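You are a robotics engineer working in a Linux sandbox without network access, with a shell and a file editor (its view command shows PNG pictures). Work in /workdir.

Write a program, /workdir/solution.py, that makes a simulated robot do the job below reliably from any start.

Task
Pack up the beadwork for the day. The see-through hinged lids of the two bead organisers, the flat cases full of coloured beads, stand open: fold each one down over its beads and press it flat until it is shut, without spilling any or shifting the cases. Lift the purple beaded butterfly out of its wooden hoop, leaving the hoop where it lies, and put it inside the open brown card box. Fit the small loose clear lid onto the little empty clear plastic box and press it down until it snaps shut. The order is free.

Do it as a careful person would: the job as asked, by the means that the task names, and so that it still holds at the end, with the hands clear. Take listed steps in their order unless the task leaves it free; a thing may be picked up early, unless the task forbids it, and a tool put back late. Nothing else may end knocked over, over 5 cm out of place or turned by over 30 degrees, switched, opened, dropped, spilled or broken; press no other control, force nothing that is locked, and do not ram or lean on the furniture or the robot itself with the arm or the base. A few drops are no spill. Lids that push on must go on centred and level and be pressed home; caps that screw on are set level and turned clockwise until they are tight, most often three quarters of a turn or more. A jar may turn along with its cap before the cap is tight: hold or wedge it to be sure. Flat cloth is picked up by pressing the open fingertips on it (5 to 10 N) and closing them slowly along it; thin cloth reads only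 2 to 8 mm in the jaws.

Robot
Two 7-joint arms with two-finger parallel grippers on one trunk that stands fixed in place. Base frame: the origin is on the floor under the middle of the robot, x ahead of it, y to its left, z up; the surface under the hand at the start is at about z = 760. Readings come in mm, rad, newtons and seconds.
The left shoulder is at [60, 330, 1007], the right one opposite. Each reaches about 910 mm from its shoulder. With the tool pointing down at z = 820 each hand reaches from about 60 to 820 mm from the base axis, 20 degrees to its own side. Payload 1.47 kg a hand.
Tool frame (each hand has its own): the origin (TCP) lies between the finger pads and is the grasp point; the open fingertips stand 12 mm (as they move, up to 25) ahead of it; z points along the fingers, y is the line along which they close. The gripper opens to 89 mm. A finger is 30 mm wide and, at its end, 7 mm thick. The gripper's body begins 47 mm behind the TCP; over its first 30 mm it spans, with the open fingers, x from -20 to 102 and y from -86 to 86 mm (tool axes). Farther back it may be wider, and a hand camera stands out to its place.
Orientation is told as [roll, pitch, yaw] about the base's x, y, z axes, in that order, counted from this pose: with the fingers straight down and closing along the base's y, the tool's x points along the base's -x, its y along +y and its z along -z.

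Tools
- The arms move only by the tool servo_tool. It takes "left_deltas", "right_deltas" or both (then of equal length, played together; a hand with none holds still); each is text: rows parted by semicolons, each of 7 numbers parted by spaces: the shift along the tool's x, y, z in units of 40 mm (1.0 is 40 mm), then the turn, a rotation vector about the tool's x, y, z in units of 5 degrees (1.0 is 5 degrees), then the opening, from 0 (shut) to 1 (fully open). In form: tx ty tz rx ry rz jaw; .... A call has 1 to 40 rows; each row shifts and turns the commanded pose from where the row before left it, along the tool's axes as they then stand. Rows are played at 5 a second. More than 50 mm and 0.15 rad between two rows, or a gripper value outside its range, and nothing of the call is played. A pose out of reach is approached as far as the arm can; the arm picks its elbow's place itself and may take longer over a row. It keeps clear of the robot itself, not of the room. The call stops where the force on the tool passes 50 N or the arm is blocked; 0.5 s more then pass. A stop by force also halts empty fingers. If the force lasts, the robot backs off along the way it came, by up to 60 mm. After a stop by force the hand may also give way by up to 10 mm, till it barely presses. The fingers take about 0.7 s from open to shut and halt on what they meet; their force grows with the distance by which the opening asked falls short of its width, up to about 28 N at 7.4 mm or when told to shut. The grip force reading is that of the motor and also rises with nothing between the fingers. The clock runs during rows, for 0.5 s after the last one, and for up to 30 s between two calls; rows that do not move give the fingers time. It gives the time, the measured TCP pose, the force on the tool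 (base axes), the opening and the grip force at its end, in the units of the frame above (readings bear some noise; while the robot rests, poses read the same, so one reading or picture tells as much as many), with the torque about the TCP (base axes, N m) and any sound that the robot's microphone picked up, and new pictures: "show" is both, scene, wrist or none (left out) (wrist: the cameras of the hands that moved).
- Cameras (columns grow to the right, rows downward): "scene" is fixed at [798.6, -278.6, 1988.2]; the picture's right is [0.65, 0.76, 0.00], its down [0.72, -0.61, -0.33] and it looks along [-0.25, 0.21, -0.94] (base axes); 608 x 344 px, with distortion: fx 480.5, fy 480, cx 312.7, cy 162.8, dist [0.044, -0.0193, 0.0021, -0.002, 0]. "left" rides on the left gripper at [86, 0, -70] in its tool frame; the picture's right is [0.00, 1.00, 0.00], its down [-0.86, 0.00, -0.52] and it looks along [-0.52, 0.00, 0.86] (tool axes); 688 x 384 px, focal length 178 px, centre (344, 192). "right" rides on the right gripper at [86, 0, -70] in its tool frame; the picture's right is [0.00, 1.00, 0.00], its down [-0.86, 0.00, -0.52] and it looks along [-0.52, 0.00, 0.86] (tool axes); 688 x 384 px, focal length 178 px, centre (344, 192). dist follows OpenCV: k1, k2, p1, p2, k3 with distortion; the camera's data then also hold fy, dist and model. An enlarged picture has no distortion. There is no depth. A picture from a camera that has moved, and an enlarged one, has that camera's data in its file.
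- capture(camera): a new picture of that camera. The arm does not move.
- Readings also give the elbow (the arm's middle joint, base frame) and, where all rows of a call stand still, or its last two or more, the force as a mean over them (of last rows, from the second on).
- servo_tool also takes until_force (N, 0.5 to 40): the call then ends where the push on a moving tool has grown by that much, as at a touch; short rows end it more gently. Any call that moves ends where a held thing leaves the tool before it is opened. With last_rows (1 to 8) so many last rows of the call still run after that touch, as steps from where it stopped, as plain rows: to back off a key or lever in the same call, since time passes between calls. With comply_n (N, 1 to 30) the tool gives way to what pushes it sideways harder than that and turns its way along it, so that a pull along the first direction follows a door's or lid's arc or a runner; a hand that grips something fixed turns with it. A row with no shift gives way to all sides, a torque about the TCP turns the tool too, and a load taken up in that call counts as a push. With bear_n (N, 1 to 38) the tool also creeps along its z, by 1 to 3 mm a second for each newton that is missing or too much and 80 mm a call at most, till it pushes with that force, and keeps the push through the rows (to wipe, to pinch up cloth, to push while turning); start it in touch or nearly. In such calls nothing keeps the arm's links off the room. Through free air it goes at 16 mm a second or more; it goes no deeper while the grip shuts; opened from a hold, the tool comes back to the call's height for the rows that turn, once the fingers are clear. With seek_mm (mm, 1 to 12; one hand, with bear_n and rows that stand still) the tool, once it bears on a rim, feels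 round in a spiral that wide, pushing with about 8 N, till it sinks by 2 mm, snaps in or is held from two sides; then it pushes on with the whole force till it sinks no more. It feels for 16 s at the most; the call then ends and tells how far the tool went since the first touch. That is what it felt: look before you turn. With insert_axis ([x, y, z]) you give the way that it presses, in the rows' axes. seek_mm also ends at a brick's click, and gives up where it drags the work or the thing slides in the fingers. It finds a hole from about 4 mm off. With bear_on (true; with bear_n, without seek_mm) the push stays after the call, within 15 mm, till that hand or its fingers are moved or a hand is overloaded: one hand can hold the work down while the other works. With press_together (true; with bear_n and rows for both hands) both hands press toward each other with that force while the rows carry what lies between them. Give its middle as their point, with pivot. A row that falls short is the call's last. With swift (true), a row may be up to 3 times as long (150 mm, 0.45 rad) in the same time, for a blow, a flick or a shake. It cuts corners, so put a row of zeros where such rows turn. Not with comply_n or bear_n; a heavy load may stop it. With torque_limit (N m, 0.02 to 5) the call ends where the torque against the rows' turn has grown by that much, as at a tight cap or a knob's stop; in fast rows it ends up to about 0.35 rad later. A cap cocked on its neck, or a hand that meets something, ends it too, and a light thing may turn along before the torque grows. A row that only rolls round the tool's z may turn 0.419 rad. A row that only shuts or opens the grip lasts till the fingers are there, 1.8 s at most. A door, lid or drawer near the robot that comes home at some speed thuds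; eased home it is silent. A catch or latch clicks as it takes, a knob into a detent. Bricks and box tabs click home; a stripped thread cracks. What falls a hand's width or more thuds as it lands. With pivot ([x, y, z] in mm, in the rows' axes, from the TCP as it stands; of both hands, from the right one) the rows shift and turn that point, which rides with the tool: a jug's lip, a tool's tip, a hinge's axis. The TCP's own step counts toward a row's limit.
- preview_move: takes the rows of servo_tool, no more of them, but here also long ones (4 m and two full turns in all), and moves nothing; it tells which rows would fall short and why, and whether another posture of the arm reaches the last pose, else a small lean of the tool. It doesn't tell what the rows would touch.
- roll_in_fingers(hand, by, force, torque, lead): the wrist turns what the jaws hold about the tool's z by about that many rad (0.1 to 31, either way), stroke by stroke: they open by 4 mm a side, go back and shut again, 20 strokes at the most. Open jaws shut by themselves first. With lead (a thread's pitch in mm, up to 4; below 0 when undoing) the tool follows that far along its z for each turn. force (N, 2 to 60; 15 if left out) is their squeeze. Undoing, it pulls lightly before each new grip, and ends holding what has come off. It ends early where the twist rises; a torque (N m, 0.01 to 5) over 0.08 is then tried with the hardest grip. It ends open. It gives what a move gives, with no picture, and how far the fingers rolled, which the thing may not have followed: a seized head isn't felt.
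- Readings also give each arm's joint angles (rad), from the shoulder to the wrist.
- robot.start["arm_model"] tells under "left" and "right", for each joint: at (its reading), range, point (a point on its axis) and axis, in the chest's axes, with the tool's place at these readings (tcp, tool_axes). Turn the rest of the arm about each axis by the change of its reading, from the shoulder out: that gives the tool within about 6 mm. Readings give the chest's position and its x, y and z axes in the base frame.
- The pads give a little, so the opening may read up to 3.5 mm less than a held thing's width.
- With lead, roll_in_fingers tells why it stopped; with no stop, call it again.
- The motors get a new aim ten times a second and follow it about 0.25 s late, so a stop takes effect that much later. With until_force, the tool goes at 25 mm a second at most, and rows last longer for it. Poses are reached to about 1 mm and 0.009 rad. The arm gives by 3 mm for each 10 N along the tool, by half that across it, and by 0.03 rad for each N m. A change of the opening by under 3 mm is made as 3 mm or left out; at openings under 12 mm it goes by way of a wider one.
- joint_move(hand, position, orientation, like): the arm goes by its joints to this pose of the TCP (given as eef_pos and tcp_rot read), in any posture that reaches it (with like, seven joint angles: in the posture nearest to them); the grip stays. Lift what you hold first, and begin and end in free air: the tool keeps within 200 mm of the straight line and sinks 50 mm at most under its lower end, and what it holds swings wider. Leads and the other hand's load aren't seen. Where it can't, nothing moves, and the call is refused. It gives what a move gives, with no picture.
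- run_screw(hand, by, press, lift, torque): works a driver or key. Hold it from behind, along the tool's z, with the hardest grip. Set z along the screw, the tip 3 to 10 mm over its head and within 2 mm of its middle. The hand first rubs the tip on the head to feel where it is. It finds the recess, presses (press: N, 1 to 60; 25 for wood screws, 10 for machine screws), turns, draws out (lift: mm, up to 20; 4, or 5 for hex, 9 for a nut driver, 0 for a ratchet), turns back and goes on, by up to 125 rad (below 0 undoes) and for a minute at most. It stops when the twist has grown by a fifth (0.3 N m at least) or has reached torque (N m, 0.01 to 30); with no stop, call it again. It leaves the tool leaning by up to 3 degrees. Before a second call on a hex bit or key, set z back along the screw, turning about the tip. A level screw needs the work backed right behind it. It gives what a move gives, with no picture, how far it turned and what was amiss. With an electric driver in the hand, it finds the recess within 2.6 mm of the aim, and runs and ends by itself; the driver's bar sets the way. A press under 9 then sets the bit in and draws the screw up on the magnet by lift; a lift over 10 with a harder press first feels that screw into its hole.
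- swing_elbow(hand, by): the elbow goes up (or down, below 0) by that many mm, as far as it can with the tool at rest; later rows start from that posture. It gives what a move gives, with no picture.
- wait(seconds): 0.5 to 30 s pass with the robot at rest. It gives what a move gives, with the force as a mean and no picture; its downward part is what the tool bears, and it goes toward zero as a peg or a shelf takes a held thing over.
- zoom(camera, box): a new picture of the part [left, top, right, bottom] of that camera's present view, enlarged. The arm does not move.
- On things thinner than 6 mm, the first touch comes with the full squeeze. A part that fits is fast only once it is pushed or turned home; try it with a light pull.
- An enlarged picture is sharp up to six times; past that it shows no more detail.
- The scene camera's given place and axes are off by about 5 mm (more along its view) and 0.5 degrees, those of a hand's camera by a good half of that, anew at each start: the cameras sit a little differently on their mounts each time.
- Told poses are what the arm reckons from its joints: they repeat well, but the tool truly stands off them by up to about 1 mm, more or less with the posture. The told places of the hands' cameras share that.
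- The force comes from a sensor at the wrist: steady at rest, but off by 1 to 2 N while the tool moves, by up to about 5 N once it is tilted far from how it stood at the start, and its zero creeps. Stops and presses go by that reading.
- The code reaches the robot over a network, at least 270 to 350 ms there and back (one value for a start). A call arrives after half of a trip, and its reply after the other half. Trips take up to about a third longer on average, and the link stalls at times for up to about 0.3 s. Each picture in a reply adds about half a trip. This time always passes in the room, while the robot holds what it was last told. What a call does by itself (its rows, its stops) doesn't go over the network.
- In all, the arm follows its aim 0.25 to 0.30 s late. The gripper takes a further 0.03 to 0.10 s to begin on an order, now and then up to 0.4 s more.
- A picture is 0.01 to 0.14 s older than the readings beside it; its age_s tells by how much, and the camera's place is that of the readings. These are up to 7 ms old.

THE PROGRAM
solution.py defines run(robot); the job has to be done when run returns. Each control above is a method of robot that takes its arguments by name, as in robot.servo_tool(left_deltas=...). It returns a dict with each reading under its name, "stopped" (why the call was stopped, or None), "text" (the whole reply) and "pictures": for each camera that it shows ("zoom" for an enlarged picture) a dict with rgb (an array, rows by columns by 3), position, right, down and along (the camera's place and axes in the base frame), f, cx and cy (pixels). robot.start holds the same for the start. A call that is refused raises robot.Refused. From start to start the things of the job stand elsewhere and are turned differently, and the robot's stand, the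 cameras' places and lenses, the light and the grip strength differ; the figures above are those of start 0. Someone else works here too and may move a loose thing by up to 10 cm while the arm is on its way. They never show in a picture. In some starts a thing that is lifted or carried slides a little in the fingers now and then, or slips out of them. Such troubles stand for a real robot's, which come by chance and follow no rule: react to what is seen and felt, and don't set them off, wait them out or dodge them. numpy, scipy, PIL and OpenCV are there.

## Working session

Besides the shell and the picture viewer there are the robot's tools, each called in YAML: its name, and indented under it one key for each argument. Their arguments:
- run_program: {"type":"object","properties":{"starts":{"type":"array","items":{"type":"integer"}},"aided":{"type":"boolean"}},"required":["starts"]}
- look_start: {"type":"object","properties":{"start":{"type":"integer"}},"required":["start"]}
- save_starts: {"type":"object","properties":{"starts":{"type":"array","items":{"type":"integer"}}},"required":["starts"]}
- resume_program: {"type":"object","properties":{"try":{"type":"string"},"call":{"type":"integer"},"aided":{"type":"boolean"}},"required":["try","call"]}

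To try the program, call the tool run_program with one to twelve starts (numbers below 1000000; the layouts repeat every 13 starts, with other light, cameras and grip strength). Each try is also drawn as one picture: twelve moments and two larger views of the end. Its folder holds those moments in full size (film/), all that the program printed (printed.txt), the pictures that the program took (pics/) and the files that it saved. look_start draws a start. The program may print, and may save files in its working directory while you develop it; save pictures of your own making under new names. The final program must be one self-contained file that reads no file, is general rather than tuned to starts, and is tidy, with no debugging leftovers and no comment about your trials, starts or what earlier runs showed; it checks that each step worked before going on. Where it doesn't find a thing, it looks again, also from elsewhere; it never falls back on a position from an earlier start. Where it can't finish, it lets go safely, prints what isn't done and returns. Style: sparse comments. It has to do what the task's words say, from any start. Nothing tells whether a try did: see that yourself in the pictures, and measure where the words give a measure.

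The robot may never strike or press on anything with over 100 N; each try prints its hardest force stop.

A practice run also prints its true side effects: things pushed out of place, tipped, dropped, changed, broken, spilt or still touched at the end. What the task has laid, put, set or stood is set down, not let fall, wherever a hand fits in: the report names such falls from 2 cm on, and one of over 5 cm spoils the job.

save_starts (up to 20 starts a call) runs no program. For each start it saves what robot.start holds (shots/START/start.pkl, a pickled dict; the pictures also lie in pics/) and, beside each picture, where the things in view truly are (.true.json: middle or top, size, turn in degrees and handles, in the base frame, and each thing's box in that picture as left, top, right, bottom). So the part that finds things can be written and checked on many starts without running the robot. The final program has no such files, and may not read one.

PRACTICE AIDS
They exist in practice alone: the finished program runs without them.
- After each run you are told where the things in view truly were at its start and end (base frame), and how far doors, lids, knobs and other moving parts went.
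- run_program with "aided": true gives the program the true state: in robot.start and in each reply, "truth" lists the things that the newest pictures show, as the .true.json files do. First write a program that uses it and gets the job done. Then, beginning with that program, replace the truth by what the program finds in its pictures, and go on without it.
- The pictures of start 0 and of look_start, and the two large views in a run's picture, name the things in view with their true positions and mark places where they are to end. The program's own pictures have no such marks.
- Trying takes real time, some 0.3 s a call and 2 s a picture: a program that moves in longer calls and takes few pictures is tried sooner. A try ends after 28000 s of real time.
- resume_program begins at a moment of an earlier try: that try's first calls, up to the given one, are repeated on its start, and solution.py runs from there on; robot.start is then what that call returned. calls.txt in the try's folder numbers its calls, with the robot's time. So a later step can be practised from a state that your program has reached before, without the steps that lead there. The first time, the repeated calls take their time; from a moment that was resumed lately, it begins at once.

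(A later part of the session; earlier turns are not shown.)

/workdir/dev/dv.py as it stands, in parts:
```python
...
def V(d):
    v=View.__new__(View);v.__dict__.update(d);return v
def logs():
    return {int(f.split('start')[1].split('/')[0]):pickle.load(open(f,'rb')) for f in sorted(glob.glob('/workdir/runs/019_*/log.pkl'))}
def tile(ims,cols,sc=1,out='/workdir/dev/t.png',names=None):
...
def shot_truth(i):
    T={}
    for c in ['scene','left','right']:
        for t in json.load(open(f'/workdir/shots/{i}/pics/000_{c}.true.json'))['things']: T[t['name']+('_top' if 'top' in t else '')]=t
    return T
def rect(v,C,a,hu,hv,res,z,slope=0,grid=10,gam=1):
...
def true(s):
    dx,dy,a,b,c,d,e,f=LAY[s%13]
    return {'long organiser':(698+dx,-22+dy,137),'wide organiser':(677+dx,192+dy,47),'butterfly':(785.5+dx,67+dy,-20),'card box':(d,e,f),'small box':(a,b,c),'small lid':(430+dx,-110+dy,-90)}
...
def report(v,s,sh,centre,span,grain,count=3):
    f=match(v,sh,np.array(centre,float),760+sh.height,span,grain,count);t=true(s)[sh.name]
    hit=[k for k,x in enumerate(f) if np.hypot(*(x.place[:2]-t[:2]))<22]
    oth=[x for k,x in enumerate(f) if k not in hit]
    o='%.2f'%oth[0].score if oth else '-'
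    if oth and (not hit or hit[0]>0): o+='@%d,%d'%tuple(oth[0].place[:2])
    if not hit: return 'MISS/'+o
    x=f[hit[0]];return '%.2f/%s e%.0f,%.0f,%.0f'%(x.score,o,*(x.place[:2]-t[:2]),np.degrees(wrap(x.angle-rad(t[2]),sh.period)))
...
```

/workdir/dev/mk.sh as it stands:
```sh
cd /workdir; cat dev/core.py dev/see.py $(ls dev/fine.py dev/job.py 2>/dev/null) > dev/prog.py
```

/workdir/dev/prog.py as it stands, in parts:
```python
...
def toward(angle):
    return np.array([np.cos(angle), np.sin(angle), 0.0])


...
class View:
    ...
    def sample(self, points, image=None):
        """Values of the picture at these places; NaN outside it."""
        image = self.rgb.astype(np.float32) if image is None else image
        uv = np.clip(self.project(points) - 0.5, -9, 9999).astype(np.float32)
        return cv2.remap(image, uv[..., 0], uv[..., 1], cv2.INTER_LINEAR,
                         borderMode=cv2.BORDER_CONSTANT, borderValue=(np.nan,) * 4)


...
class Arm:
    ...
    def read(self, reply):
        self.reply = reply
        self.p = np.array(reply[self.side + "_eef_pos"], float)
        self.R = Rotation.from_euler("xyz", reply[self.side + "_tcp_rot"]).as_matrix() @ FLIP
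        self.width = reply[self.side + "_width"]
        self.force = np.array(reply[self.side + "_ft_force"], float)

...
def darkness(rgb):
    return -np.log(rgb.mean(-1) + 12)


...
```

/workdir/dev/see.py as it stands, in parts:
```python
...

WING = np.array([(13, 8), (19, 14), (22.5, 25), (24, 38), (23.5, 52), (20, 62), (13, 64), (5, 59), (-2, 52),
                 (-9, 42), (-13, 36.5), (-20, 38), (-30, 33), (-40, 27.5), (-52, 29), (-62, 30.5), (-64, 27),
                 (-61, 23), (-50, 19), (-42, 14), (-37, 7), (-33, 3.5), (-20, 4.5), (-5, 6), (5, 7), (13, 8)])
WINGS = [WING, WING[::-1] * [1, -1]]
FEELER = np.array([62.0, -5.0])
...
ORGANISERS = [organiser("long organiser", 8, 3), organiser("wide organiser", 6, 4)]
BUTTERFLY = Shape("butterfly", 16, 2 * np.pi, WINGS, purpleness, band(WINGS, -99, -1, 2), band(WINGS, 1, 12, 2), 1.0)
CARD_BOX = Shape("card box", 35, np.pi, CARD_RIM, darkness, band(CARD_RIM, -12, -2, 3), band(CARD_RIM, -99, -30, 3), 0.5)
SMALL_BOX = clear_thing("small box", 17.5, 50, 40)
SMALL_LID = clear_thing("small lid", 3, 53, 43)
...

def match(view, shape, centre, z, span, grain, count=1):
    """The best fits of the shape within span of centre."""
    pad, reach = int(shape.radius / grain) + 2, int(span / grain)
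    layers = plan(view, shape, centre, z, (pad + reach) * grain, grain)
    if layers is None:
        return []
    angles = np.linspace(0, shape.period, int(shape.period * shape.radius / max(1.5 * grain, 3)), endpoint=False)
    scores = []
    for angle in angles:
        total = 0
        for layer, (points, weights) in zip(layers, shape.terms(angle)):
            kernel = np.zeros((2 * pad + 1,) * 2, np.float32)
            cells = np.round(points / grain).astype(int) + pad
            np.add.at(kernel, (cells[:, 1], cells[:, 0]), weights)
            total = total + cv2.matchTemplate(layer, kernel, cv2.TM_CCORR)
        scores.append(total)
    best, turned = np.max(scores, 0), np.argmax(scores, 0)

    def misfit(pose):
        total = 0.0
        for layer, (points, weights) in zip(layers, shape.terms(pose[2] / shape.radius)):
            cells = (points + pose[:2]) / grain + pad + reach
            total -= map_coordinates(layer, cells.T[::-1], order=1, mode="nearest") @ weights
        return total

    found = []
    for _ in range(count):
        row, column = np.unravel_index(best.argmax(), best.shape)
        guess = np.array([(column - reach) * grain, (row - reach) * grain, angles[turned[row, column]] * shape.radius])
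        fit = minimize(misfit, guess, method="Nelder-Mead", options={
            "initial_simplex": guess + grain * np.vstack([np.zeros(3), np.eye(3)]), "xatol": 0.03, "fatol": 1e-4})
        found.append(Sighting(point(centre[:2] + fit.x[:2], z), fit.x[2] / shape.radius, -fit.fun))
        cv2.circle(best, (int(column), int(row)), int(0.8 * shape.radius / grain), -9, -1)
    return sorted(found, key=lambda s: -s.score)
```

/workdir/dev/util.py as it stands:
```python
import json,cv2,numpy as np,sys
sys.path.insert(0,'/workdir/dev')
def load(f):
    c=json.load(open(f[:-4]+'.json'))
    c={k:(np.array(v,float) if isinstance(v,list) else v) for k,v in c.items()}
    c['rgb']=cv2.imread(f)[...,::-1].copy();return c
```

View /workdir/start0/pics/000_scene.png

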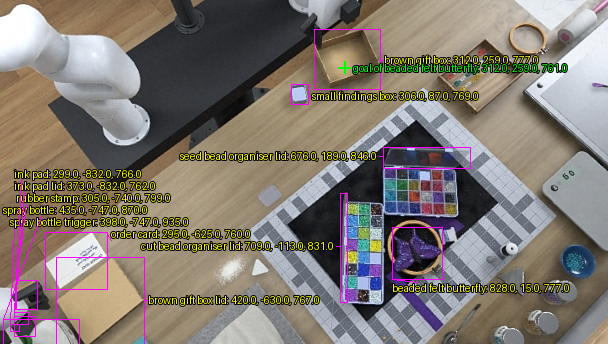

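```bash
cd /workdir; for f in e5 e6 e7 e8 e11 s1; do echo "--- $f"; cat dev/$f.py; done
```

```text
--- e5
def bf(o):
    T=truth(o);return [(k[:18],t['centre'],t.get('yaw'),t.get('tilt')) for k,t in T.items() if 'butterfly' in k or 'outer ring' in k]
def run(robot):
    L=Arm(robot,'left')
    a=D(-20);ex=np.array([np.cos(a),np.sin(a),0]);ey=np.array([-np.sin(a),np.cos(a),0]);C=np.array([788.2,66.2,0.])
    R=down(np.pi+a,D(TILT),a)
    corner=C+U*ex+V*ey+ZZ*Z
    tip=np.interp(J*89,[0,22,40,52.7,66.6,88.7],[25,25.3,24.2,22.6,19.5,12.2])
    p=corner-R@np.array([-15,0,tip])
    L.go([700,100,1000],R,J)
    o=L.go(p+25*Z,R);L.sync();L.st()
    o=L.go(p+15*Z,R,show='wrist');L.st()
    zoom_at(robot,'left',o['pictures']['left'],corner,60)
    o=L.go(p-8*Z,R,step=1.5,until_force=1.5);L.st();print('corner',L.p+R@np.array([-15,0,tip]),bf(o))
    if UP: L.go(L.p+UP*Z)
    o=L.play([[0]*6+[j] for j in np.linspace(J,J2,6)]+[[0]*6+[J2]]*2,show='wrist');L.jaw=J2;L.st();print(bf(o))
    zoom_at(robot,'left',o['pictures']['left'],corner,60)
    o=L.go(L.p+15*Z,step=3,show='wrist');L.st();print(bf(o))
    o=L.go(L.p+80*Z,step=15,show='both');L.st();print(bf(o))
    zoom_at(robot,'scene',o['pictures']['scene'],L.p,40)
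    o=L.go([500,200,950],down(np.pi+a,D(25),a));L.st();print(bf(o))
    o=L.go([500,200,950],down(np.pi+a-1.5,D(25),a-1.5),show='both');L.st();print(bf(o))
    zoom_at(robot,'scene',o['pictures']['scene'],L.p,40)
--- e6
def bf(o):
    t=truth(o)['beaded felt butterfly'];return t['centre'],t['yaw'],t['tilt']
def run(robot):
    L=Arm(robot,'left')
    a=D(-20)
    L.go([700,100,1000],down(np.pi+a,D(35),a),0.3)
    o=L.go([770,70,860],show='wrist')
    for TILT,U,V,F,J2 in EXP:
        c,yaw,tl=bf(o);a=D(yaw+70);J=0.3
        ex=np.array([np.cos(a),np.sin(a),0]);ey=np.array([-np.sin(a),np.cos(a),0]);C=np.array([c[0],c[1],0])+6.4*ex+4.4*ey
        R=down(np.pi+a,D(TILT),a)
        corner=C+U*ex+V*ey+(778+U*.17)*Z
        p=corner-R@np.array([-15,0,25])
        o=L.go(p+25*Z,R,J);L.cp=L.p.copy()
        o=L.go(p+8*Z,R)
        o=L.go(p-8*Z,R,step=1.5,until_force=1.5);pz=L.p.copy()
        cz=(L.p+R@np.array([-15,0,25]))
        if F: L.go(L.cp-F*Z)
        f0=L.F[2]
        out=[]
        o=L.play([[0]*6+[j] for j in np.linspace(J,J2,5)]+[[0]*6+[J2]]*2);L.jaw=J2;out.append((L.width,o['left_gripper_force'],bf(o)[2],L.F[2]))
        o=L.go(pz+15*Z,step=3);out.append((L.width,o['left_gripper_force'],bf(o)[2]))
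        o=L.go(pz+60*Z,step=20);out.append((L.width,o['left_gripper_force'],bf(o)[2]))
        o=robot.wait(seconds=10);L.read(o);out.append((L.width,o['left_gripper_force'],bf(o)[2]))
        print((TILT,U,V,F,J2),'start',c,yaw,tl,'corner u,v,z %.1f %.1f %.1f'%((cz-C)@ex,(cz-C)@ey,cz[2]),'f0',f0,out,bf(o)[0])
        L.go(pz+10*Z,step=20);L.go(pz+0.5*Z,step=3)
        L.go(None,None,0.3);o=L.go(pz+40*Z)
--- e7
def bf(o):
    t=truth(o)['beaded felt butterfly'];return t['centre'],t['yaw'],t['tilt']
def run(robot):
    A=Arm(robot,'right')
    a=D(-20);ex=np.array([np.cos(a),np.sin(a),0]);ey=np.array([-np.sin(a),np.cos(a),0]);C=np.array([788.2,66.2,0.])+ey
    R=Rot.from_rotvec(-ey*D(PITCH)).as_matrix()@down(np.pi+a+np.pi/2,D(TH),a+np.pi/2)
    J=0.9;tip=15.5
    mid=C-8*ex+V*ey
    q=R@np.array([-15,0,tip])
    low=min((R@np.array([-15,s*(J*44.5+7),tip]))[2] for s in(1,-1))
    p=mid-q*[1,1,0]+(764-low)*Z
    A.go([600,-100,950],R,J)
    o=A.go(p+45*Z,R,show='wrist');A.st();A.cp=A.p.copy()
    zoom_at(robot,'right',o['pictures']['right'],mid+777*Z,70)
    o=A.go(p-5*Z,R,step=2,until_force=1.5);A.st();print('low z',A.p[2]+low,bf(o))
    pz=A.p.copy()
    o=A.play(A.rows([(pz+Z*u,R,j) for u,j in[(2,.9),(4,.8),(5.5,.72),(6,.66),(6,.6),(6,.5),(6,.5)]]),show='wrist');A.st();print(bf(o))
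    zoom_at(robot,'right',o['pictures']['right'],mid+777*Z,70)
    o=A.go(A.cp+15*Z,step=3);A.st();print(bf(o))
    o=A.go(A.cp+60*Z,step=15,show='both');A.st();print(bf(o))
    zoom_at(robot,'scene',o['pictures']['scene'],A.p,40)
    o=A.go([500,0,900],down(np.pi+a,D(25),a));A.st();print(bf(o))
--- e8
def sb(o):
    return [(k[-7:],t['centre'],t.get('yaw'),t.get('tilt')) for k,t in truth(o).items() if 'findings' in k]
def run(robot):
    A=Arm(robot,'right')
    R=down(np.pi+np.pi/2)
    A.jm([430,-110,900],R);A.st()
    o=A.go([430,-110,830],R,0.62,show='wrist');A.st()
    zoom_at(robot,'right',o['pictures']['right'],[430,-110,763],48)
    o=A.go([430,-110,790],R,show='wrist');A.st()
    zoom_at(robot,'right',o['pictures']['right'],[430,-110,763],60)
    o=A.go([430,-110,776],R,step=0.7,until_force=1.5);A.st()
    o=A.go(A.p+2.2*Z);A.st()
    o=A.go(None,None,0.38);A.st();print(sb(o))
    o=A.go(A.cp+30*Z,step=8,show='wrist');A.st();print(sb(o))
    zoom_at(robot,'right',o['pictures']['right'],A.p-22*Z,60)
    R=down(np.pi+D(-19))
    o=A.go([336,-181,830],R,show='wrist');A.st();print(sb(o))
    zoom_at(robot,'right',o['pictures']['right'],A.p-30*Z,60)
    o=A.go([336,-181,808],R,show='wrist');A.st();print(sb(o))
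    zoom_at(robot,'right',o['pictures']['right'],A.p-22*Z,60)
    for f in [2,6,12,20]:
        o=A.go(A.cp-15*Z,step=0.7,until_force=f);A.st(f);print(sb(o))
    o=A.go(None,None,0.62,show='wrist');A.st();print(sb(o))
    zoom_at(robot,'right',o['pictures']['right'],A.p-22*Z,60)
    o=A.go(A.cp+30*Z,step=8,show='wrist');A.st();print(sb(o))
    zoom_at(robot,'right',o['pictures']['right'],[336,-181,775],48)
--- e11
def run(robot):
    A=Arm(robot,'right');log=[]
    R=down(np.pi)
    A.jm([500,-120,900],R)
    P=np.array([500,-120,830.])
    A.go(P,R,0.62)
    steps=[(0,0,0),(0,.3,0),(0,.6,0),(0,.9,0),(0,1.2,0),(0,1.5,0),(0,0,0),(.4,0,0),(.8,0,0),(1.2,0,0),(1.6,0,0),(0,0,0),(30,20,0),(0,0,0),(0,0,-30),(0,0,0),(-30,-20,0),(0,0,0)]
    for d in steps:
        o=A.go(P+d,R)
        z=robot.zoom(camera='right',box=[258,110,430,206])
        log.append((d,A.p,A.R,z['pictures']['zoom']))
    pickle.dump(log,open('log.pkl','wb'))
--- s1
import pickle
def run(robot):
    T={}
    def upd(o):
        for t in o.get('truth',[]): T[t['name']+('_top' if 'top' in t else '')]=t
    upd(robot.start)
    L,A=Arm(robot,'left'),Arm(robot,'right');log={}
    def park(a,first=False):
        p=np.array([260,580*a.sign,1120.]);R=tool(a.outward(p))
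        if first:
            a.jaw=0.62;a.move(point(a.p,max(a.p[2],1120)));a.swing(p,R)
        else: a.follow([(point(a.p,1080),None),(p,R)])
    park(L,True);park(A,True)
    o=robot.capture(camera='scene');upd(o);sv=View(o['pictures']['scene']);log['scene']=sv.__dict__
    for k,c in enumerate([(330,-130),(330,220),(720,50)]):
        log['scene%d'%k]=View(enlarge(robot,'scene',sv,square(point(c,770),170 if k<2 else 230))).__dict__
    def snap(a,name,P,half):
        v=a.look(square(P,half));log[name]=dict(v.__dict__,p=a.p,R=a.R,w=a.width,side=a.side);print(name,a.p,np.round(a.p-a.aim_p,1),a.reply['stopped'])
    def fingers(a,name):
        t=tip_length(a.width);pts=a.p+np.array([[15,50,t+6],[15,-50,t+6],[-15,50,t-10],[-15,-50,t-10]])@a.R.T
        v=a.look(pts);log[name]=dict(v.__dict__,p=a.p,R=a.R,w=a.width,side=a.side)
    H=np.array(T['cut bead organiser lid']['pivot'])-[663,-59,781]
    P=np.array(T['brown gift box']['centre']);P[2]=795
    L.move(*L.over(P,260));snap(L,'brown',P,125);fingers(L,'fl')
    P=H+[679,190,785];L.move(*L.over(P,330));snap(L,'seed',P,170)
    P=H+[782,65,777];L.move(*L.over(P,300));snap(L,'fly',P,110);snap(L,'wide_l',P,900)
    park(L)
    P=H+[698,-22,785];A.move(*A.over(P,330));snap(A,'cut',P,170)
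    P=H+[430,-110,765];A.follow([A.over(P,330)]);snap(A,'wide_r',P,200);A.move(*A.over(P,200));snap(A,'lid',P,60);fingers(A,'fr')
    o=robot.capture(camera='right');upd(o)
    P=np.array(T['small findings box']['centre']);P[2]=777;A.move(*A.over(P,200));snap(A,'box',P,60)
    log['T']=T;log['H']=H
    pickle.dump(log,open('log.pkl','wb'))
```

```bash
cd /workdir; for f in t2 t3 t4 t5 t6 t7; do echo "--- $f"; cat dev/$f.py; done; cat runs/019_start0/printed.txt | head -40; ls runs/019_start0 runs/019_start0/film
```

```text
--- t2
from dv import *
G=logs();ims=[]
for s in G:
  for k in ['fl','fr']:
    d=G[s][k];v=V(d);h=Pose(d['p'],d['R'])
    f,sh=fit_fingers(v,h,d['w']);print(s,k,d['w'],rel(h,f),'%.2f'%sh)
    if k=='fr' and s in(0,4) or (s,k) in [(3,'fl'),(7,'fl')]:
        im=draw(v,f.at(finger_edges(d['w'])[0]),3)
        ims.append(np.hstack([im[150:950,:560],im[150:950,-560:]]))
tile(ims,2,0.8)
--- t3
from dv import *
ims=[]
for s in [1,7]:
    g=pickle.load(open(f'../runs/020_start{s}/log.pkl','rb'));P=g['P'];res=0.2
    def mk(d,x):
        v=V(dict(d));v.origin=d['p']+d['R']@(g['mount']+x[:3]);v.axes=g['axes']@(d['R']@turn(rad(x[3:6]))).T;return v
    t=np.arange(-30,30,res);X,Y=np.meshgrid(P[0]+t,P[1]+t)
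    def ortho(v,z): return np.nan_to_num(v.sample(np.dstack([X,Y,0*X+z]))).mean(2).astype(np.float32)
    x=np.zeros(7);d=g['fs'][0];h=Pose(d['p'],d['R']);f,_=fit_fingers(mk(d,x),h,d['w']);x[:3]=-rel(h,f)[:3];print('fingers',x)
    for it in range(5):
        vs=[mk(d,x) for d in g['views']];O=[ortho(v,763+x[6]) for v in vs];M=[]
        hp=lambda a:blur(a,1.5)-blur(a,14)
        for k in range(1,len(O)):
            for i in range(40,230,45):
                for j in range(40,230,45):
                    a=hp(O[0])[i:i+60,j:j+60]
                    if a.std()<4: continue
                    r=cv2.matchTemplate(hp(O[k])[i-16:i+76,j-16:j+76],a,cv2.TM_CCOEFF_NORMED);_,m,_,l=cv2.minMaxLoc(r)
                    if m>.85:
                        p0=np.array([X[i+30,j+30],Y[i+30,j+30],763+x[6]]);M.append((k,vs[0].project(p0),vs[k].project(p0+[(l[0]-16)*res,(l[1]-16)*res,0])))
        def hit(v,u,z):
            d=np.r_[(u-v.centre)/v.focal,1]@v.axes;return (v.origin+d*(z-v.origin[2])/d[2])[:2]
        def r(x):
            vs=[mk(d,x) for d in g['views']]
            return np.r_[np.concatenate([hit(vs[0],a,763+x[6])-hit(vs[k],b,763+x[6]) for k,a,b in M]),x[3:6]*3,x[6]*3]
        f=least_squares(r,x,loss='soft_l1',f_scale=.4);x=f.x
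    print(s,'handeye',x,'n',len(M),'rms',np.sqrt(np.mean(f.fun**2)).round(2),'told mount',g['mount'])
    e=f.fun[:-4].reshape(-1,2);ks=np.array([m[0] for m in M]);print([np.round(np.median(e[ks==k],0),1).tolist() for k in range(1,10)])
    for d in g['fs']:
        h=Pose(d['p'],d['R']);v=mk(d,x);f,sh=fit_fingers(v,h,d['w']);print('  ',d['w'],rel(h,f),sh)
        if s==1 and d['w']<60: ims.append(draw(v,h.at(finger_edges(d['w'])[0]),1))
tile(ims,2,1)
--- t4
from dv import *
import prog
D=[]
G=logs()
for s in G: D.append(G[s]['fr'])
D.append(G[3]['fl'])
for s in [1,7]:
    g=pickle.load(open(f'../runs/020_start{s}/log.pkl','rb'));D+=[d for d in g['fs'] if 10<d['w']<70]
def run(q,verbose=False):
    def fe(opening):
        tip,half=tip_length(opening)-1.9,opening/2;edges=[]
        for s in (1,-1):
            edges += [((15.3, s * (half + t), tip), (0, 0, 1), (0, 1, 0)) for t in np.linspace(3, 6, 10)]
            edges += [((15.3, s * (half + q[0]), tip - t), (0, s, 0), (0, 0, 1)) for t in np.linspace(3, 14, 14)]
            edges += [((t, s * (half+q[1]), tip), (0, -s, 0), (1, 0, 0)) for t in np.linspace(-9, 9, 14)]
        return [np.array(a,float) for a in zip(*edges)]
    prog.finger_edges=fe;out=[]
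    for d in D:
        v=V(d);h=Pose(d['p'],d['R']);f,sh=fit_fingers(v,h,d['w'])
        P,N,T=fe(d['w']);o=np.arange(-1.5,1.51,.02);im=darkness(blur(v.rgb.astype(np.float32),.7)).astype(np.float32)
        pr=v.sample(f.at(P)[:,None]+o[:,None]*(N@f.R.T)[:,None],im);e=o[np.nan_to_num(-gaussian_filter1d(pr,6,axis=1,order=1)).argmax(1)]
        r=[np.median(e[a:b]) for a,b in[(0,10),(38,48),(10,24),(48,62),(24,38),(62,76)]];out.append(r)
        if verbose: print(d['w'],rel(h,f),'%.2f'%sh,np.array(r))
    return np.mean(out,0)
q=np.array([7,0.])
for i in range(4):
    r=run(q);print(q,r);q+=[(r[2]+r[3]+r[4]+r[5])/2,0]
run(q,True)
--- t5
from dv import *
B='../runs/012_start2/pics/%03d_zoom.png'
cal=calib(*old(B%6),54.7);ims=[]
LID=[rounded(53,43,9)];BOX=[rounded(50,40,7.5)]
def blue(rgb): return np.log(rgb[...,2]+12)
for n in [3,6,12,15,17]:
    v,h=old(B%n,cal)
    if n<10: g=Pose(np.array([430,-110,765.]),spin(rad(90)));spread=[3,3,1,.3,.3,3]
    else: g=Pose(h.at([0,0,19.4]),h.R@np.diag([1,-1,-1]));spread=[3,.5,1,.3,3,.5]
    keep=None if n<10 else (lambda p:(np.abs(p[:,1])<20)|(p[:,0]>17))
    p,sh=fit_slab([v],blueness,LID,5,g,spread,(4,2,1,.6),.06,keep);pr(('lid',n),p,sh);print('     in hand',rel(h,p)[:3],rel(g,p))
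    im=draw(v,outline3(LID,p),2);draw(v,outline3(LID,p,5),2,im,(0,255,0))
    if n>12:
        p,sh=fit_slab([v],blue,BOX,0,Pose(np.array([336,-181,777.5]),spin(rad(-19))),[3,3,1,.1,.1,3],(4,2,1,.6),.1);pr(('box',n),p,sh);draw(v,outline3(BOX,p),2,im,(0,0,255))
    ims.append(im[:,350:1050])
v,h=old(B%27,cal);p,sh=fit_slab([v],blueness,LID,5,Pose(np.array([336,-181,779.5]),spin(rad(-19))),[3,3,1,.1,.1,3],(4,2,1,.6),.06);pr('closed',p,sh);ims.append(draw(v,outline3(LID,p),2)[:,350:1050])
tile(ims,3,0.9)
--- t6
from dv import *
B='../runs/005_start2/pics/%03d_zoom.png'
cal=calib(*old('../runs/005_start2/pics/000_left.png'),88.7);ims=[]
vs=[old(B%n,cal)[0] for n in [44,46,49,51,54]]
for v in vs:
    f=match(v,BUTTERFLY,np.array([780,60.]),776,30,1)[0];print(v.origin,f.place,np.degrees(f.angle),f.score)
def purple(rgb): return np.clip(np.log((rgb[...,2]+14)/(rgb[...,1]+14)),0,.6)
f=match(vs[1],BUTTERFLY,np.array([780,60.]),776,30,1)[0];g=Pose(f.place,spin(f.angle))
for sel in [(0,2),(0,1),(1,2),(1,),(0,1,2,3,4)]:
    p,sh=fit_slab([vs[i] for i in sel],purple,WINGS,3,g,[5,5,10,10,15,5],(7,4,2.5,1.6),.1);pr(sel,p,sh)
for v in vs[:4]:
    im=draw(v,outline3(WINGS,p),1.4);ims.append(im)
tile(ims,2)
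pickle.dump((vs,p),open('fly.pkl','wb'))
--- t7
from dv import *
vs,p=pickle.load(open('fly.pkl','rb'))
def purple(rgb): return np.clip(np.log((rgb[...,2]+14)/(rgb[...,1]+14)),0,.6)
vs=[vs[i] for i in (0,2,3,4)]+[V(G['fly']) for G in []]
res=.15;us=np.arange(30,-70,-res);ws=np.arange(70,-70,-res);U,W=np.meshgrid(us,ws,indexing='ij')
P=p.at(np.dstack([U,W,0*U-1.5]).reshape(-1,3)).reshape(U.shape+(3,))
S=np.array([v.sample(P,purple(blur(v.rgb.astype(np.float32),1.2)).astype(np.float32)) for v in vs]);M=np.nan_to_num(np.nanmedian(S,0))
for u in [15,10,5,0,-5,-10,-15,-20,-25,-30]:
    i=int((30-u)/res);r=M[i-10:i+10].mean(0);m=(np.abs(ws)<11)&(r<.3);print(u,'body %.1f..%.1f mid %.1f'%(ws[m].min(),ws[m].max(),ws[m].mean()))
im=np.dstack([M*400,M[:,::-1]*400,M*0]).astype(np.uint8);im=np.ascontiguousarray(im)
for k in range(-70,70,10):
    y=int((30-k)/res);x=int((70-k)/res);cv2.line(im,(0,y),(2000,y),(0,0,255),1);cv2.line(im,(x,0),(x,2000),(0,0,255),1);cv2.putText(im,str(k),(2,y-2),0,.45,(255,255,255),1);cv2.putText(im,str(k),(x+2,12),0,.45,(255,255,255),1)
cv2.polylines(im,[np.round(np.c_[(70-WING[:,1])/res,(30-WING[:,0])/res]).astype(np.int32)],0,(255,0,255),1)
tile([im],1,1.3)
H=np.vstack(WINGS);
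for a in range(0,181,6):
    o=[]
    for pts in (np.vstack([H,FEELER]),H):
        q=pts@spin(rad(a))[:2,:2].T;e=q.max(0)-q.min(0);o.append(((147-e[0])/2,(127-e[1])/2))
    print(a,np.round(o,1).ravel(),end=' | ')
brown [304.1 261.8 984.7] [-0.6 -0.3 -0.2] None
seed [ 692.9  151.3 1010.6] [0.1 0.  0.1] None
fly [796.5  29.8 972.7] [-0.8 -0.4  0.2] None
wide_l [796.5  29.8 972.7] [-0.8 -0.4  0.2] None
cut [ 711.4  -87.1 1010.8] [-0.6 -1.4  0.2] None
wide_r [ 427.7 -181.4  999.6] [0.4 0.2 0.3] None
lid [ 426.5 -181.5  869.5] [-0.8  0.1  0.2] None
box [281.9  44.7 876.7] [ 0.1 -0.8  0.1] None
runs/019_start0:
calls.txt
film
film.png
log.pkl
pics
printed.txt
solution.py

runs/019_start0/film:
00_0s.png
01_7s.png
02_7s.png
03_10s.png
04_15s.png
05_21s.png
06_21s.png
07_28s.png
08_33s.png
09_39s.png
10_39s.png
11_44s.png
```

```bash
cd /workdir/dev; python3 - <<'E'
import re
s=open('see.py').read()
a=s.index('WING = np.array');b=s.index('WINGS = [')
s=s[:a]+'''WING = np.array([(15, 8), (18.5, 13), (22.5, 25), (24.5, 40), (24, 51), (21.5, 59.5), (15, 64), (7, 61.5), (0, 56),
                 (-8, 46), (-14, 37), (-20, 38), (-30, 33), (-40, 28.5), (-45, 27.5), (-59, 31.5), (-63, 29.5),
                 (-63, 25), (-57, 21.5), (-49, 18.5), (-43, 13), (-34, 2), (-25, 2.7), (-10, 5), (0, 6), (15, 8)])
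'''+s[b:]
s=s.replace('''def match(view, shape, centre, z, span, grain, count=1):
    """The best fits of the shape within span of centre."""''','''def match(view, shape, centre, z, span, grain, count=1, taken=()):
    """The best fits of the shape within span of centre, off the outlines that are taken."""''')
s=s.replace('''    best, turned = np.max(scores, 0), np.argmax(scores, 0)
''','''    best, turned = np.max(scores, 0), np.argmax(scores, 0)
    for outline in taken:
        cv2.fillPoly(best, [np.round((outline - centre[:2]) / grain + reach).astype(np.int32)], -9)
''')
s=s.replace('''        row, column = np.unravel_index(best.argmax(), best.shape)
''','''        row, column = np.unravel_index(best.argmax(), best.shape)
        if best[row, column] < 0:
            break
''')
open('see.py','w').write(s)
E
sh mk.sh; cat > t8.py <<'E'
from dv import *
G=logs();ims=[]
for s in G:
    g=G[s];o=[]
    for k,sh,gr in [('cut',ORGANISERS[0],1.5),('seed',ORGANISERS[1],1.5),('fly',BUTTERFLY,1.5),('brown',CARD_BOX,1.5),('lid',SMALL_LID,1),('box',SMALL_BOX,1)]:
        v=V(g[k]);t=true(s)[sh.name];o.append(report(v,s,sh,t[:2],60,gr,2));
        if s in (0,4): ims.append(v.rgb)
    print(s,' | '.join(o))
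    o=[]
    for k,sh,gr in [('wide_l',ORGANISERS[0],2.5),('wide_l',ORGANISERS[1],2.5),('wide_l',BUTTERFLY,2.5),('wide_r',SMALL_LID,1.5)]:
        v=V(g[k]);t=true(s)[sh.name];o.append(report(v,s,sh,t[:2],150,gr,2));
    print('   wide',' | '.join(o))
tile(ims,3,0.8)
import collections
for i in range(13):
    T=shot_truth(i);print(i,[(k[:10],t['centre'][2]) for k,t in T.items() if 'centre' in t and ('findings' in k or 'gift box'==k[-8:] or 'butterfly' in k)])
E
python3 t8.py
```

```text
0 0.87/- e-4,4,-0 | 1.00/- e-1,-0,0 | 1.58/0.46 e-3,3,1 | 1.12/0.21 e-3,-1,0 | 1.24/0.75 e-2,3,-0 | 1.48/0.22 e-4,1,0
   wide 0.63/0.38 e-2,2,-0 | 0.54/0.40 e0,-2,0 | 1.45/0.74 e-3,1,1 | 1.15/0.83 e-2,4,-1
1 0.85/- e0,-1,0 | 0.95/- e2,1,0 | 1.61/0.46 e-1,4,1 | 1.11/- e2,0,0 | 1.18/0.64 e0,-1,-1 | 1.40/- e1,-2,-0
   wide 0.61/0.42 e-1,1,0 | 0.52/0.41 e-1,4,1 | 1.48/0.74 e-1,4,1 | 1.15/1.43@332,-68 e0,-1,-0
3 0.85/- e-1,0,-0 | 0.97/- e1,-4,0 | 1.62/0.47 e-0,-1,1 | 1.13/0.13 e1,-4,-0 | 1.14/0.67 e0,1,-1 | 1.36/0.29 e1,1,-0
   wide 0.63/0.44 e0,-4,-0 | 0.57/0.45 e2,-3,0 | 1.49/0.71 e0,-1,1 | 1.09/0.79 e0,1,-0
4 0.87/- e-5,3,-0 | 0.98/- e1,2,0 | 1.61/0.49 e-2,6,1 | 1.14/- e2,3,-0 | 1.25/0.72 e-3,4,-0 | 1.37/0.28 e-3,3,0
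   wide 0.63/0.41 e-1,5,-0 | 0.56/0.43 e0,3,1 | 1.49/0.73 e-2,6,1 | 1.17/1.41@320,-139 e-4,4,-1
7 0.86/- e-3,-2,-0 | 1.00/- e2,-4,0 | 1.61/0.48 e-1,-1,1 | 1.06/0.36 e2,-3,0 | 1.21/0.65 e-1,-1,-1 | 1.45/0.20 e-0,0,-1
   wide 0.64/0.39 e1,-3,-0 | 0.52/0.36 e3,-6,0 | 1.46/0.71 e-0,-2,1 | 1.13/1.35@339,-230 e-1,-2,-0
0 [('beaded fel', 777.0), ('small find', 769.0), ('brown gift', 777.0)]
1 [('beaded fel', 777.0), ('small find', 769.0), ('brown gift', 777.0), ('small find', 763.0)]
2 [('beaded fel', 777.0), ('small find', 769.0), ('small find', 763.0), ('brown gift', 777.0)]
3 [('beaded fel', 777.0), ('small find', 769.0), ('small find', 763.0), ('brown gift', 777.0)]
4 [('beaded fel', 777.0), ('small find', 769.0), ('small find', 763.0), ('brown gift', 777.0)]
5 [('beaded fel', 777.0), ('small find', 769.0)]
6 [('beaded fel', 777.0), ('small find', 769.0), ('small find', 763.0), ('brown gift', 777.0)]
7 [('beaded fel', 777.0), ('small find', 769.0), ('small find', 763.0), ('brown gift', 777.0)]
8 [('beaded fel', 777.0), ('small find', 769.0), ('brown gift', 777.0), ('small find', 763.0)]
9 [('beaded fel', 777.0), ('small find', 769.0), ('small find', 763.0), ('brown gift', 777.0)]
10 [('beaded fel', 777.0), ('small find', 769.0), ('brown gift', 777.0), ('small find', 763.0)]
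11 [('beaded fel', 777.0), ('small find', 769.0), ('small find', 763.0), ('brown gift', 777.0)]
12 [('beaded fel', 777.0), ('small find', 769.0), ('small find', 763.0), ('brown gift', 777.0)]
```

View /workdir/dev/t.png

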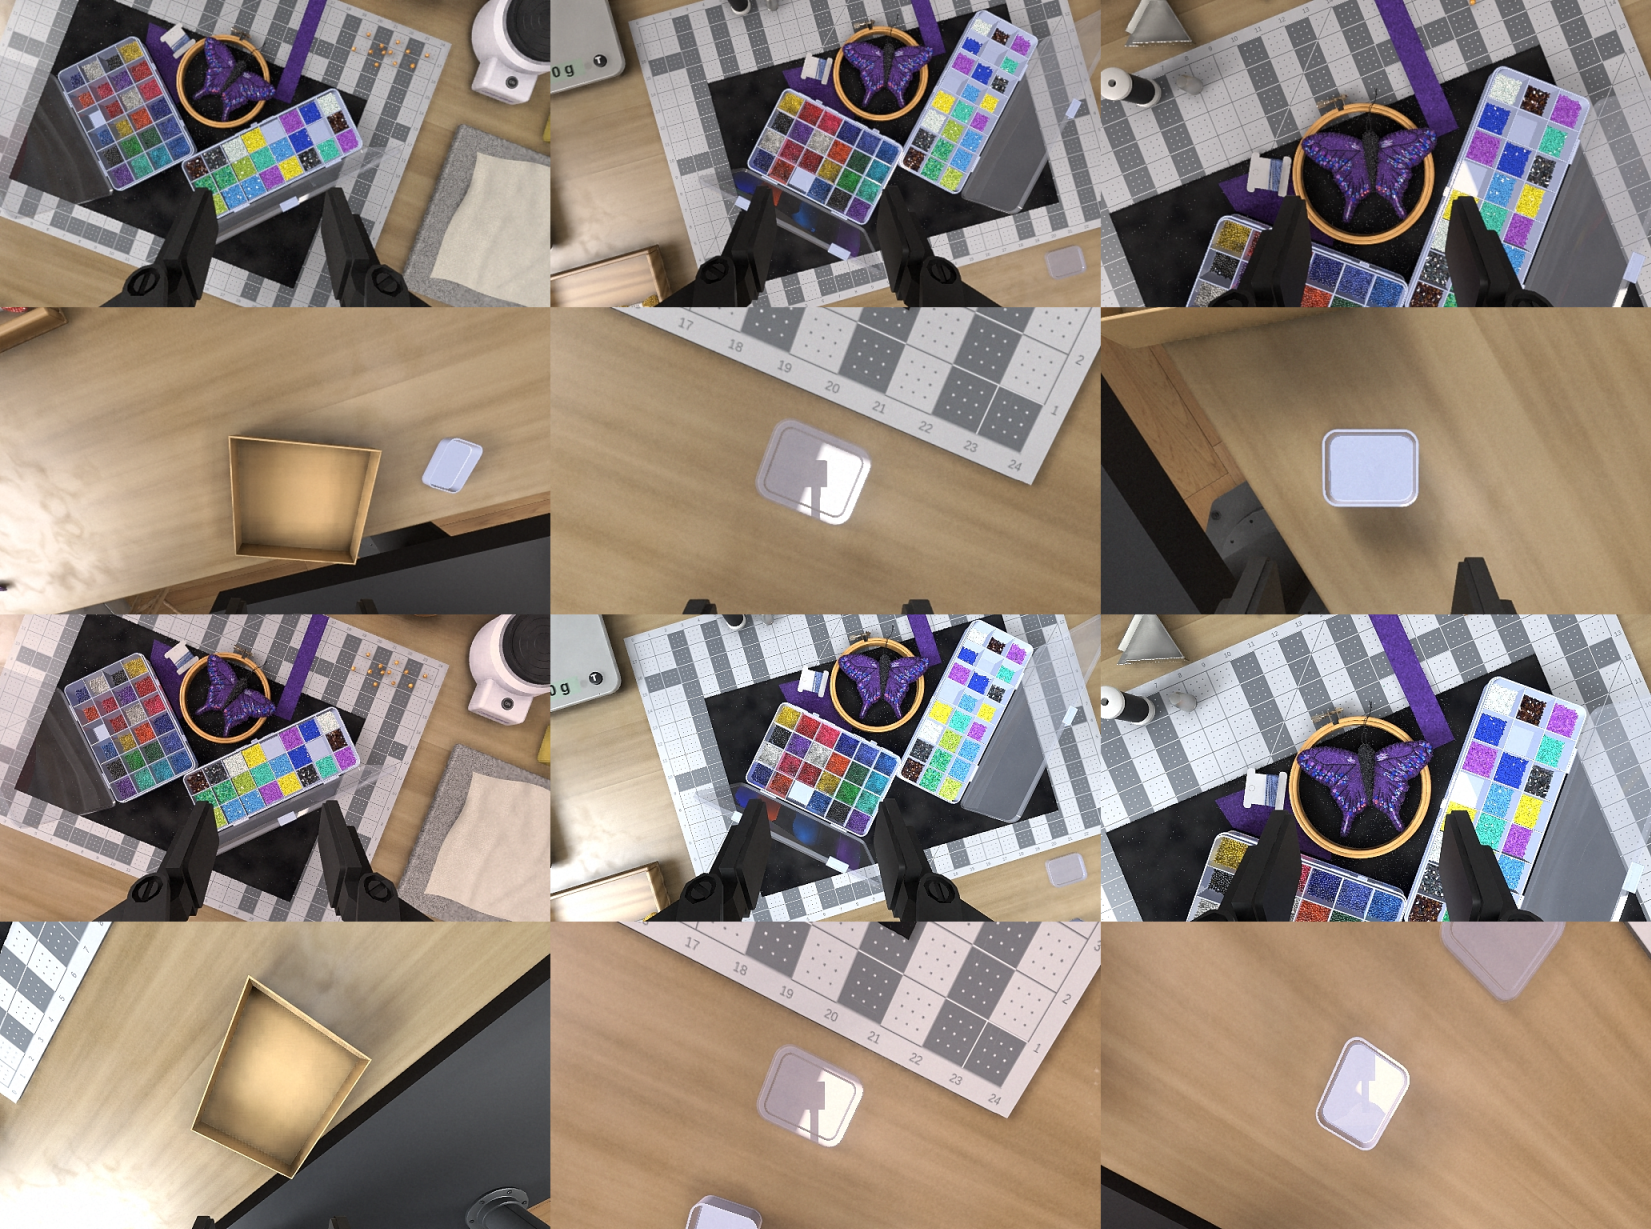

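```bash
cd /workdir/dev; cat > t9.py <<'E'
from dv import *
G=logs();ims=[]
for s in G:
    g=G[s];o=[]
    for k,sh,kn in [('cut',ORGANISERS[0],65),('seed',ORGANISERS[1],56)]:
        v=V(g[k]);t=true(s)[sh.name];f=match(v,sh,np.array(t[:2],float),783,30,1.5)[0]
        a=f.angle
        if toward(a+np.pi/2)[0]<0: a+=np.pi
        if s in (0,3,4): ims.append(rect(v,f.place,a+np.pi/2,80,135,.4,782,grid=0))
        def lev(us,side):
            P=np.array([[f.place+u*toward(a)+side*(sh.width/2+w)*toward(a+np.pi/2) for u in us] for w in (2,2.5,3)])
            return -np.nanmean(darkness(v.sample(P)))
        us=np.r_[np.arange(-6,7)+kn,np.arange(-6,7)-kn];ot=np.r_[np.arange(-4,5)+kn+22,np.arange(-4,5)-kn-22,np.arange(-4,5)+kn-22,np.arange(-4,5)-kn+22]
        o.append([round(lev(us,sd)-lev(ot,sd),2) for sd in (-1,1)]+[round(lev(us,sd),2) for sd in (-1,1)])
    print(s,o)
tile(ims,2,1)
E
python3 t9.py
```

```text
0 [[np.float32(0.6), np.float32(-0.07), np.float32(5.28), np.float32(4.01)], [np.float32(0.46), np.float32(0.08), np.float32(5.26), np.float32(3.84)]]
1 [[np.float32(0.51), np.float32(0.04), np.float32(5.17), np.float32(3.74)], [np.float32(0.71), np.float32(0.08), np.float32(5.5), np.float32(5.21)]]
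3 [[np.float32(0.54), np.float32(0.08), np.float32(5.34), np.float32(3.75)], [np.float32(1.07), np.float32(0.08), np.float32(5.26), np.float32(4.68)]]
4 [[np.float32(0.86), np.float32(0.14), np.float32(5.33), np.float32(3.52)], [np.float32(0.93), np.float32(0.17), np.float32(5.55), np.float32(3.96)]]
7 [[np.float32(0.59), np.float32(0.03), np.float32(5.31), np.float32(3.88)], [np.float32(0.6), np.float32(0.15), np.float32(5.24), np.float32(4.15)]]
```

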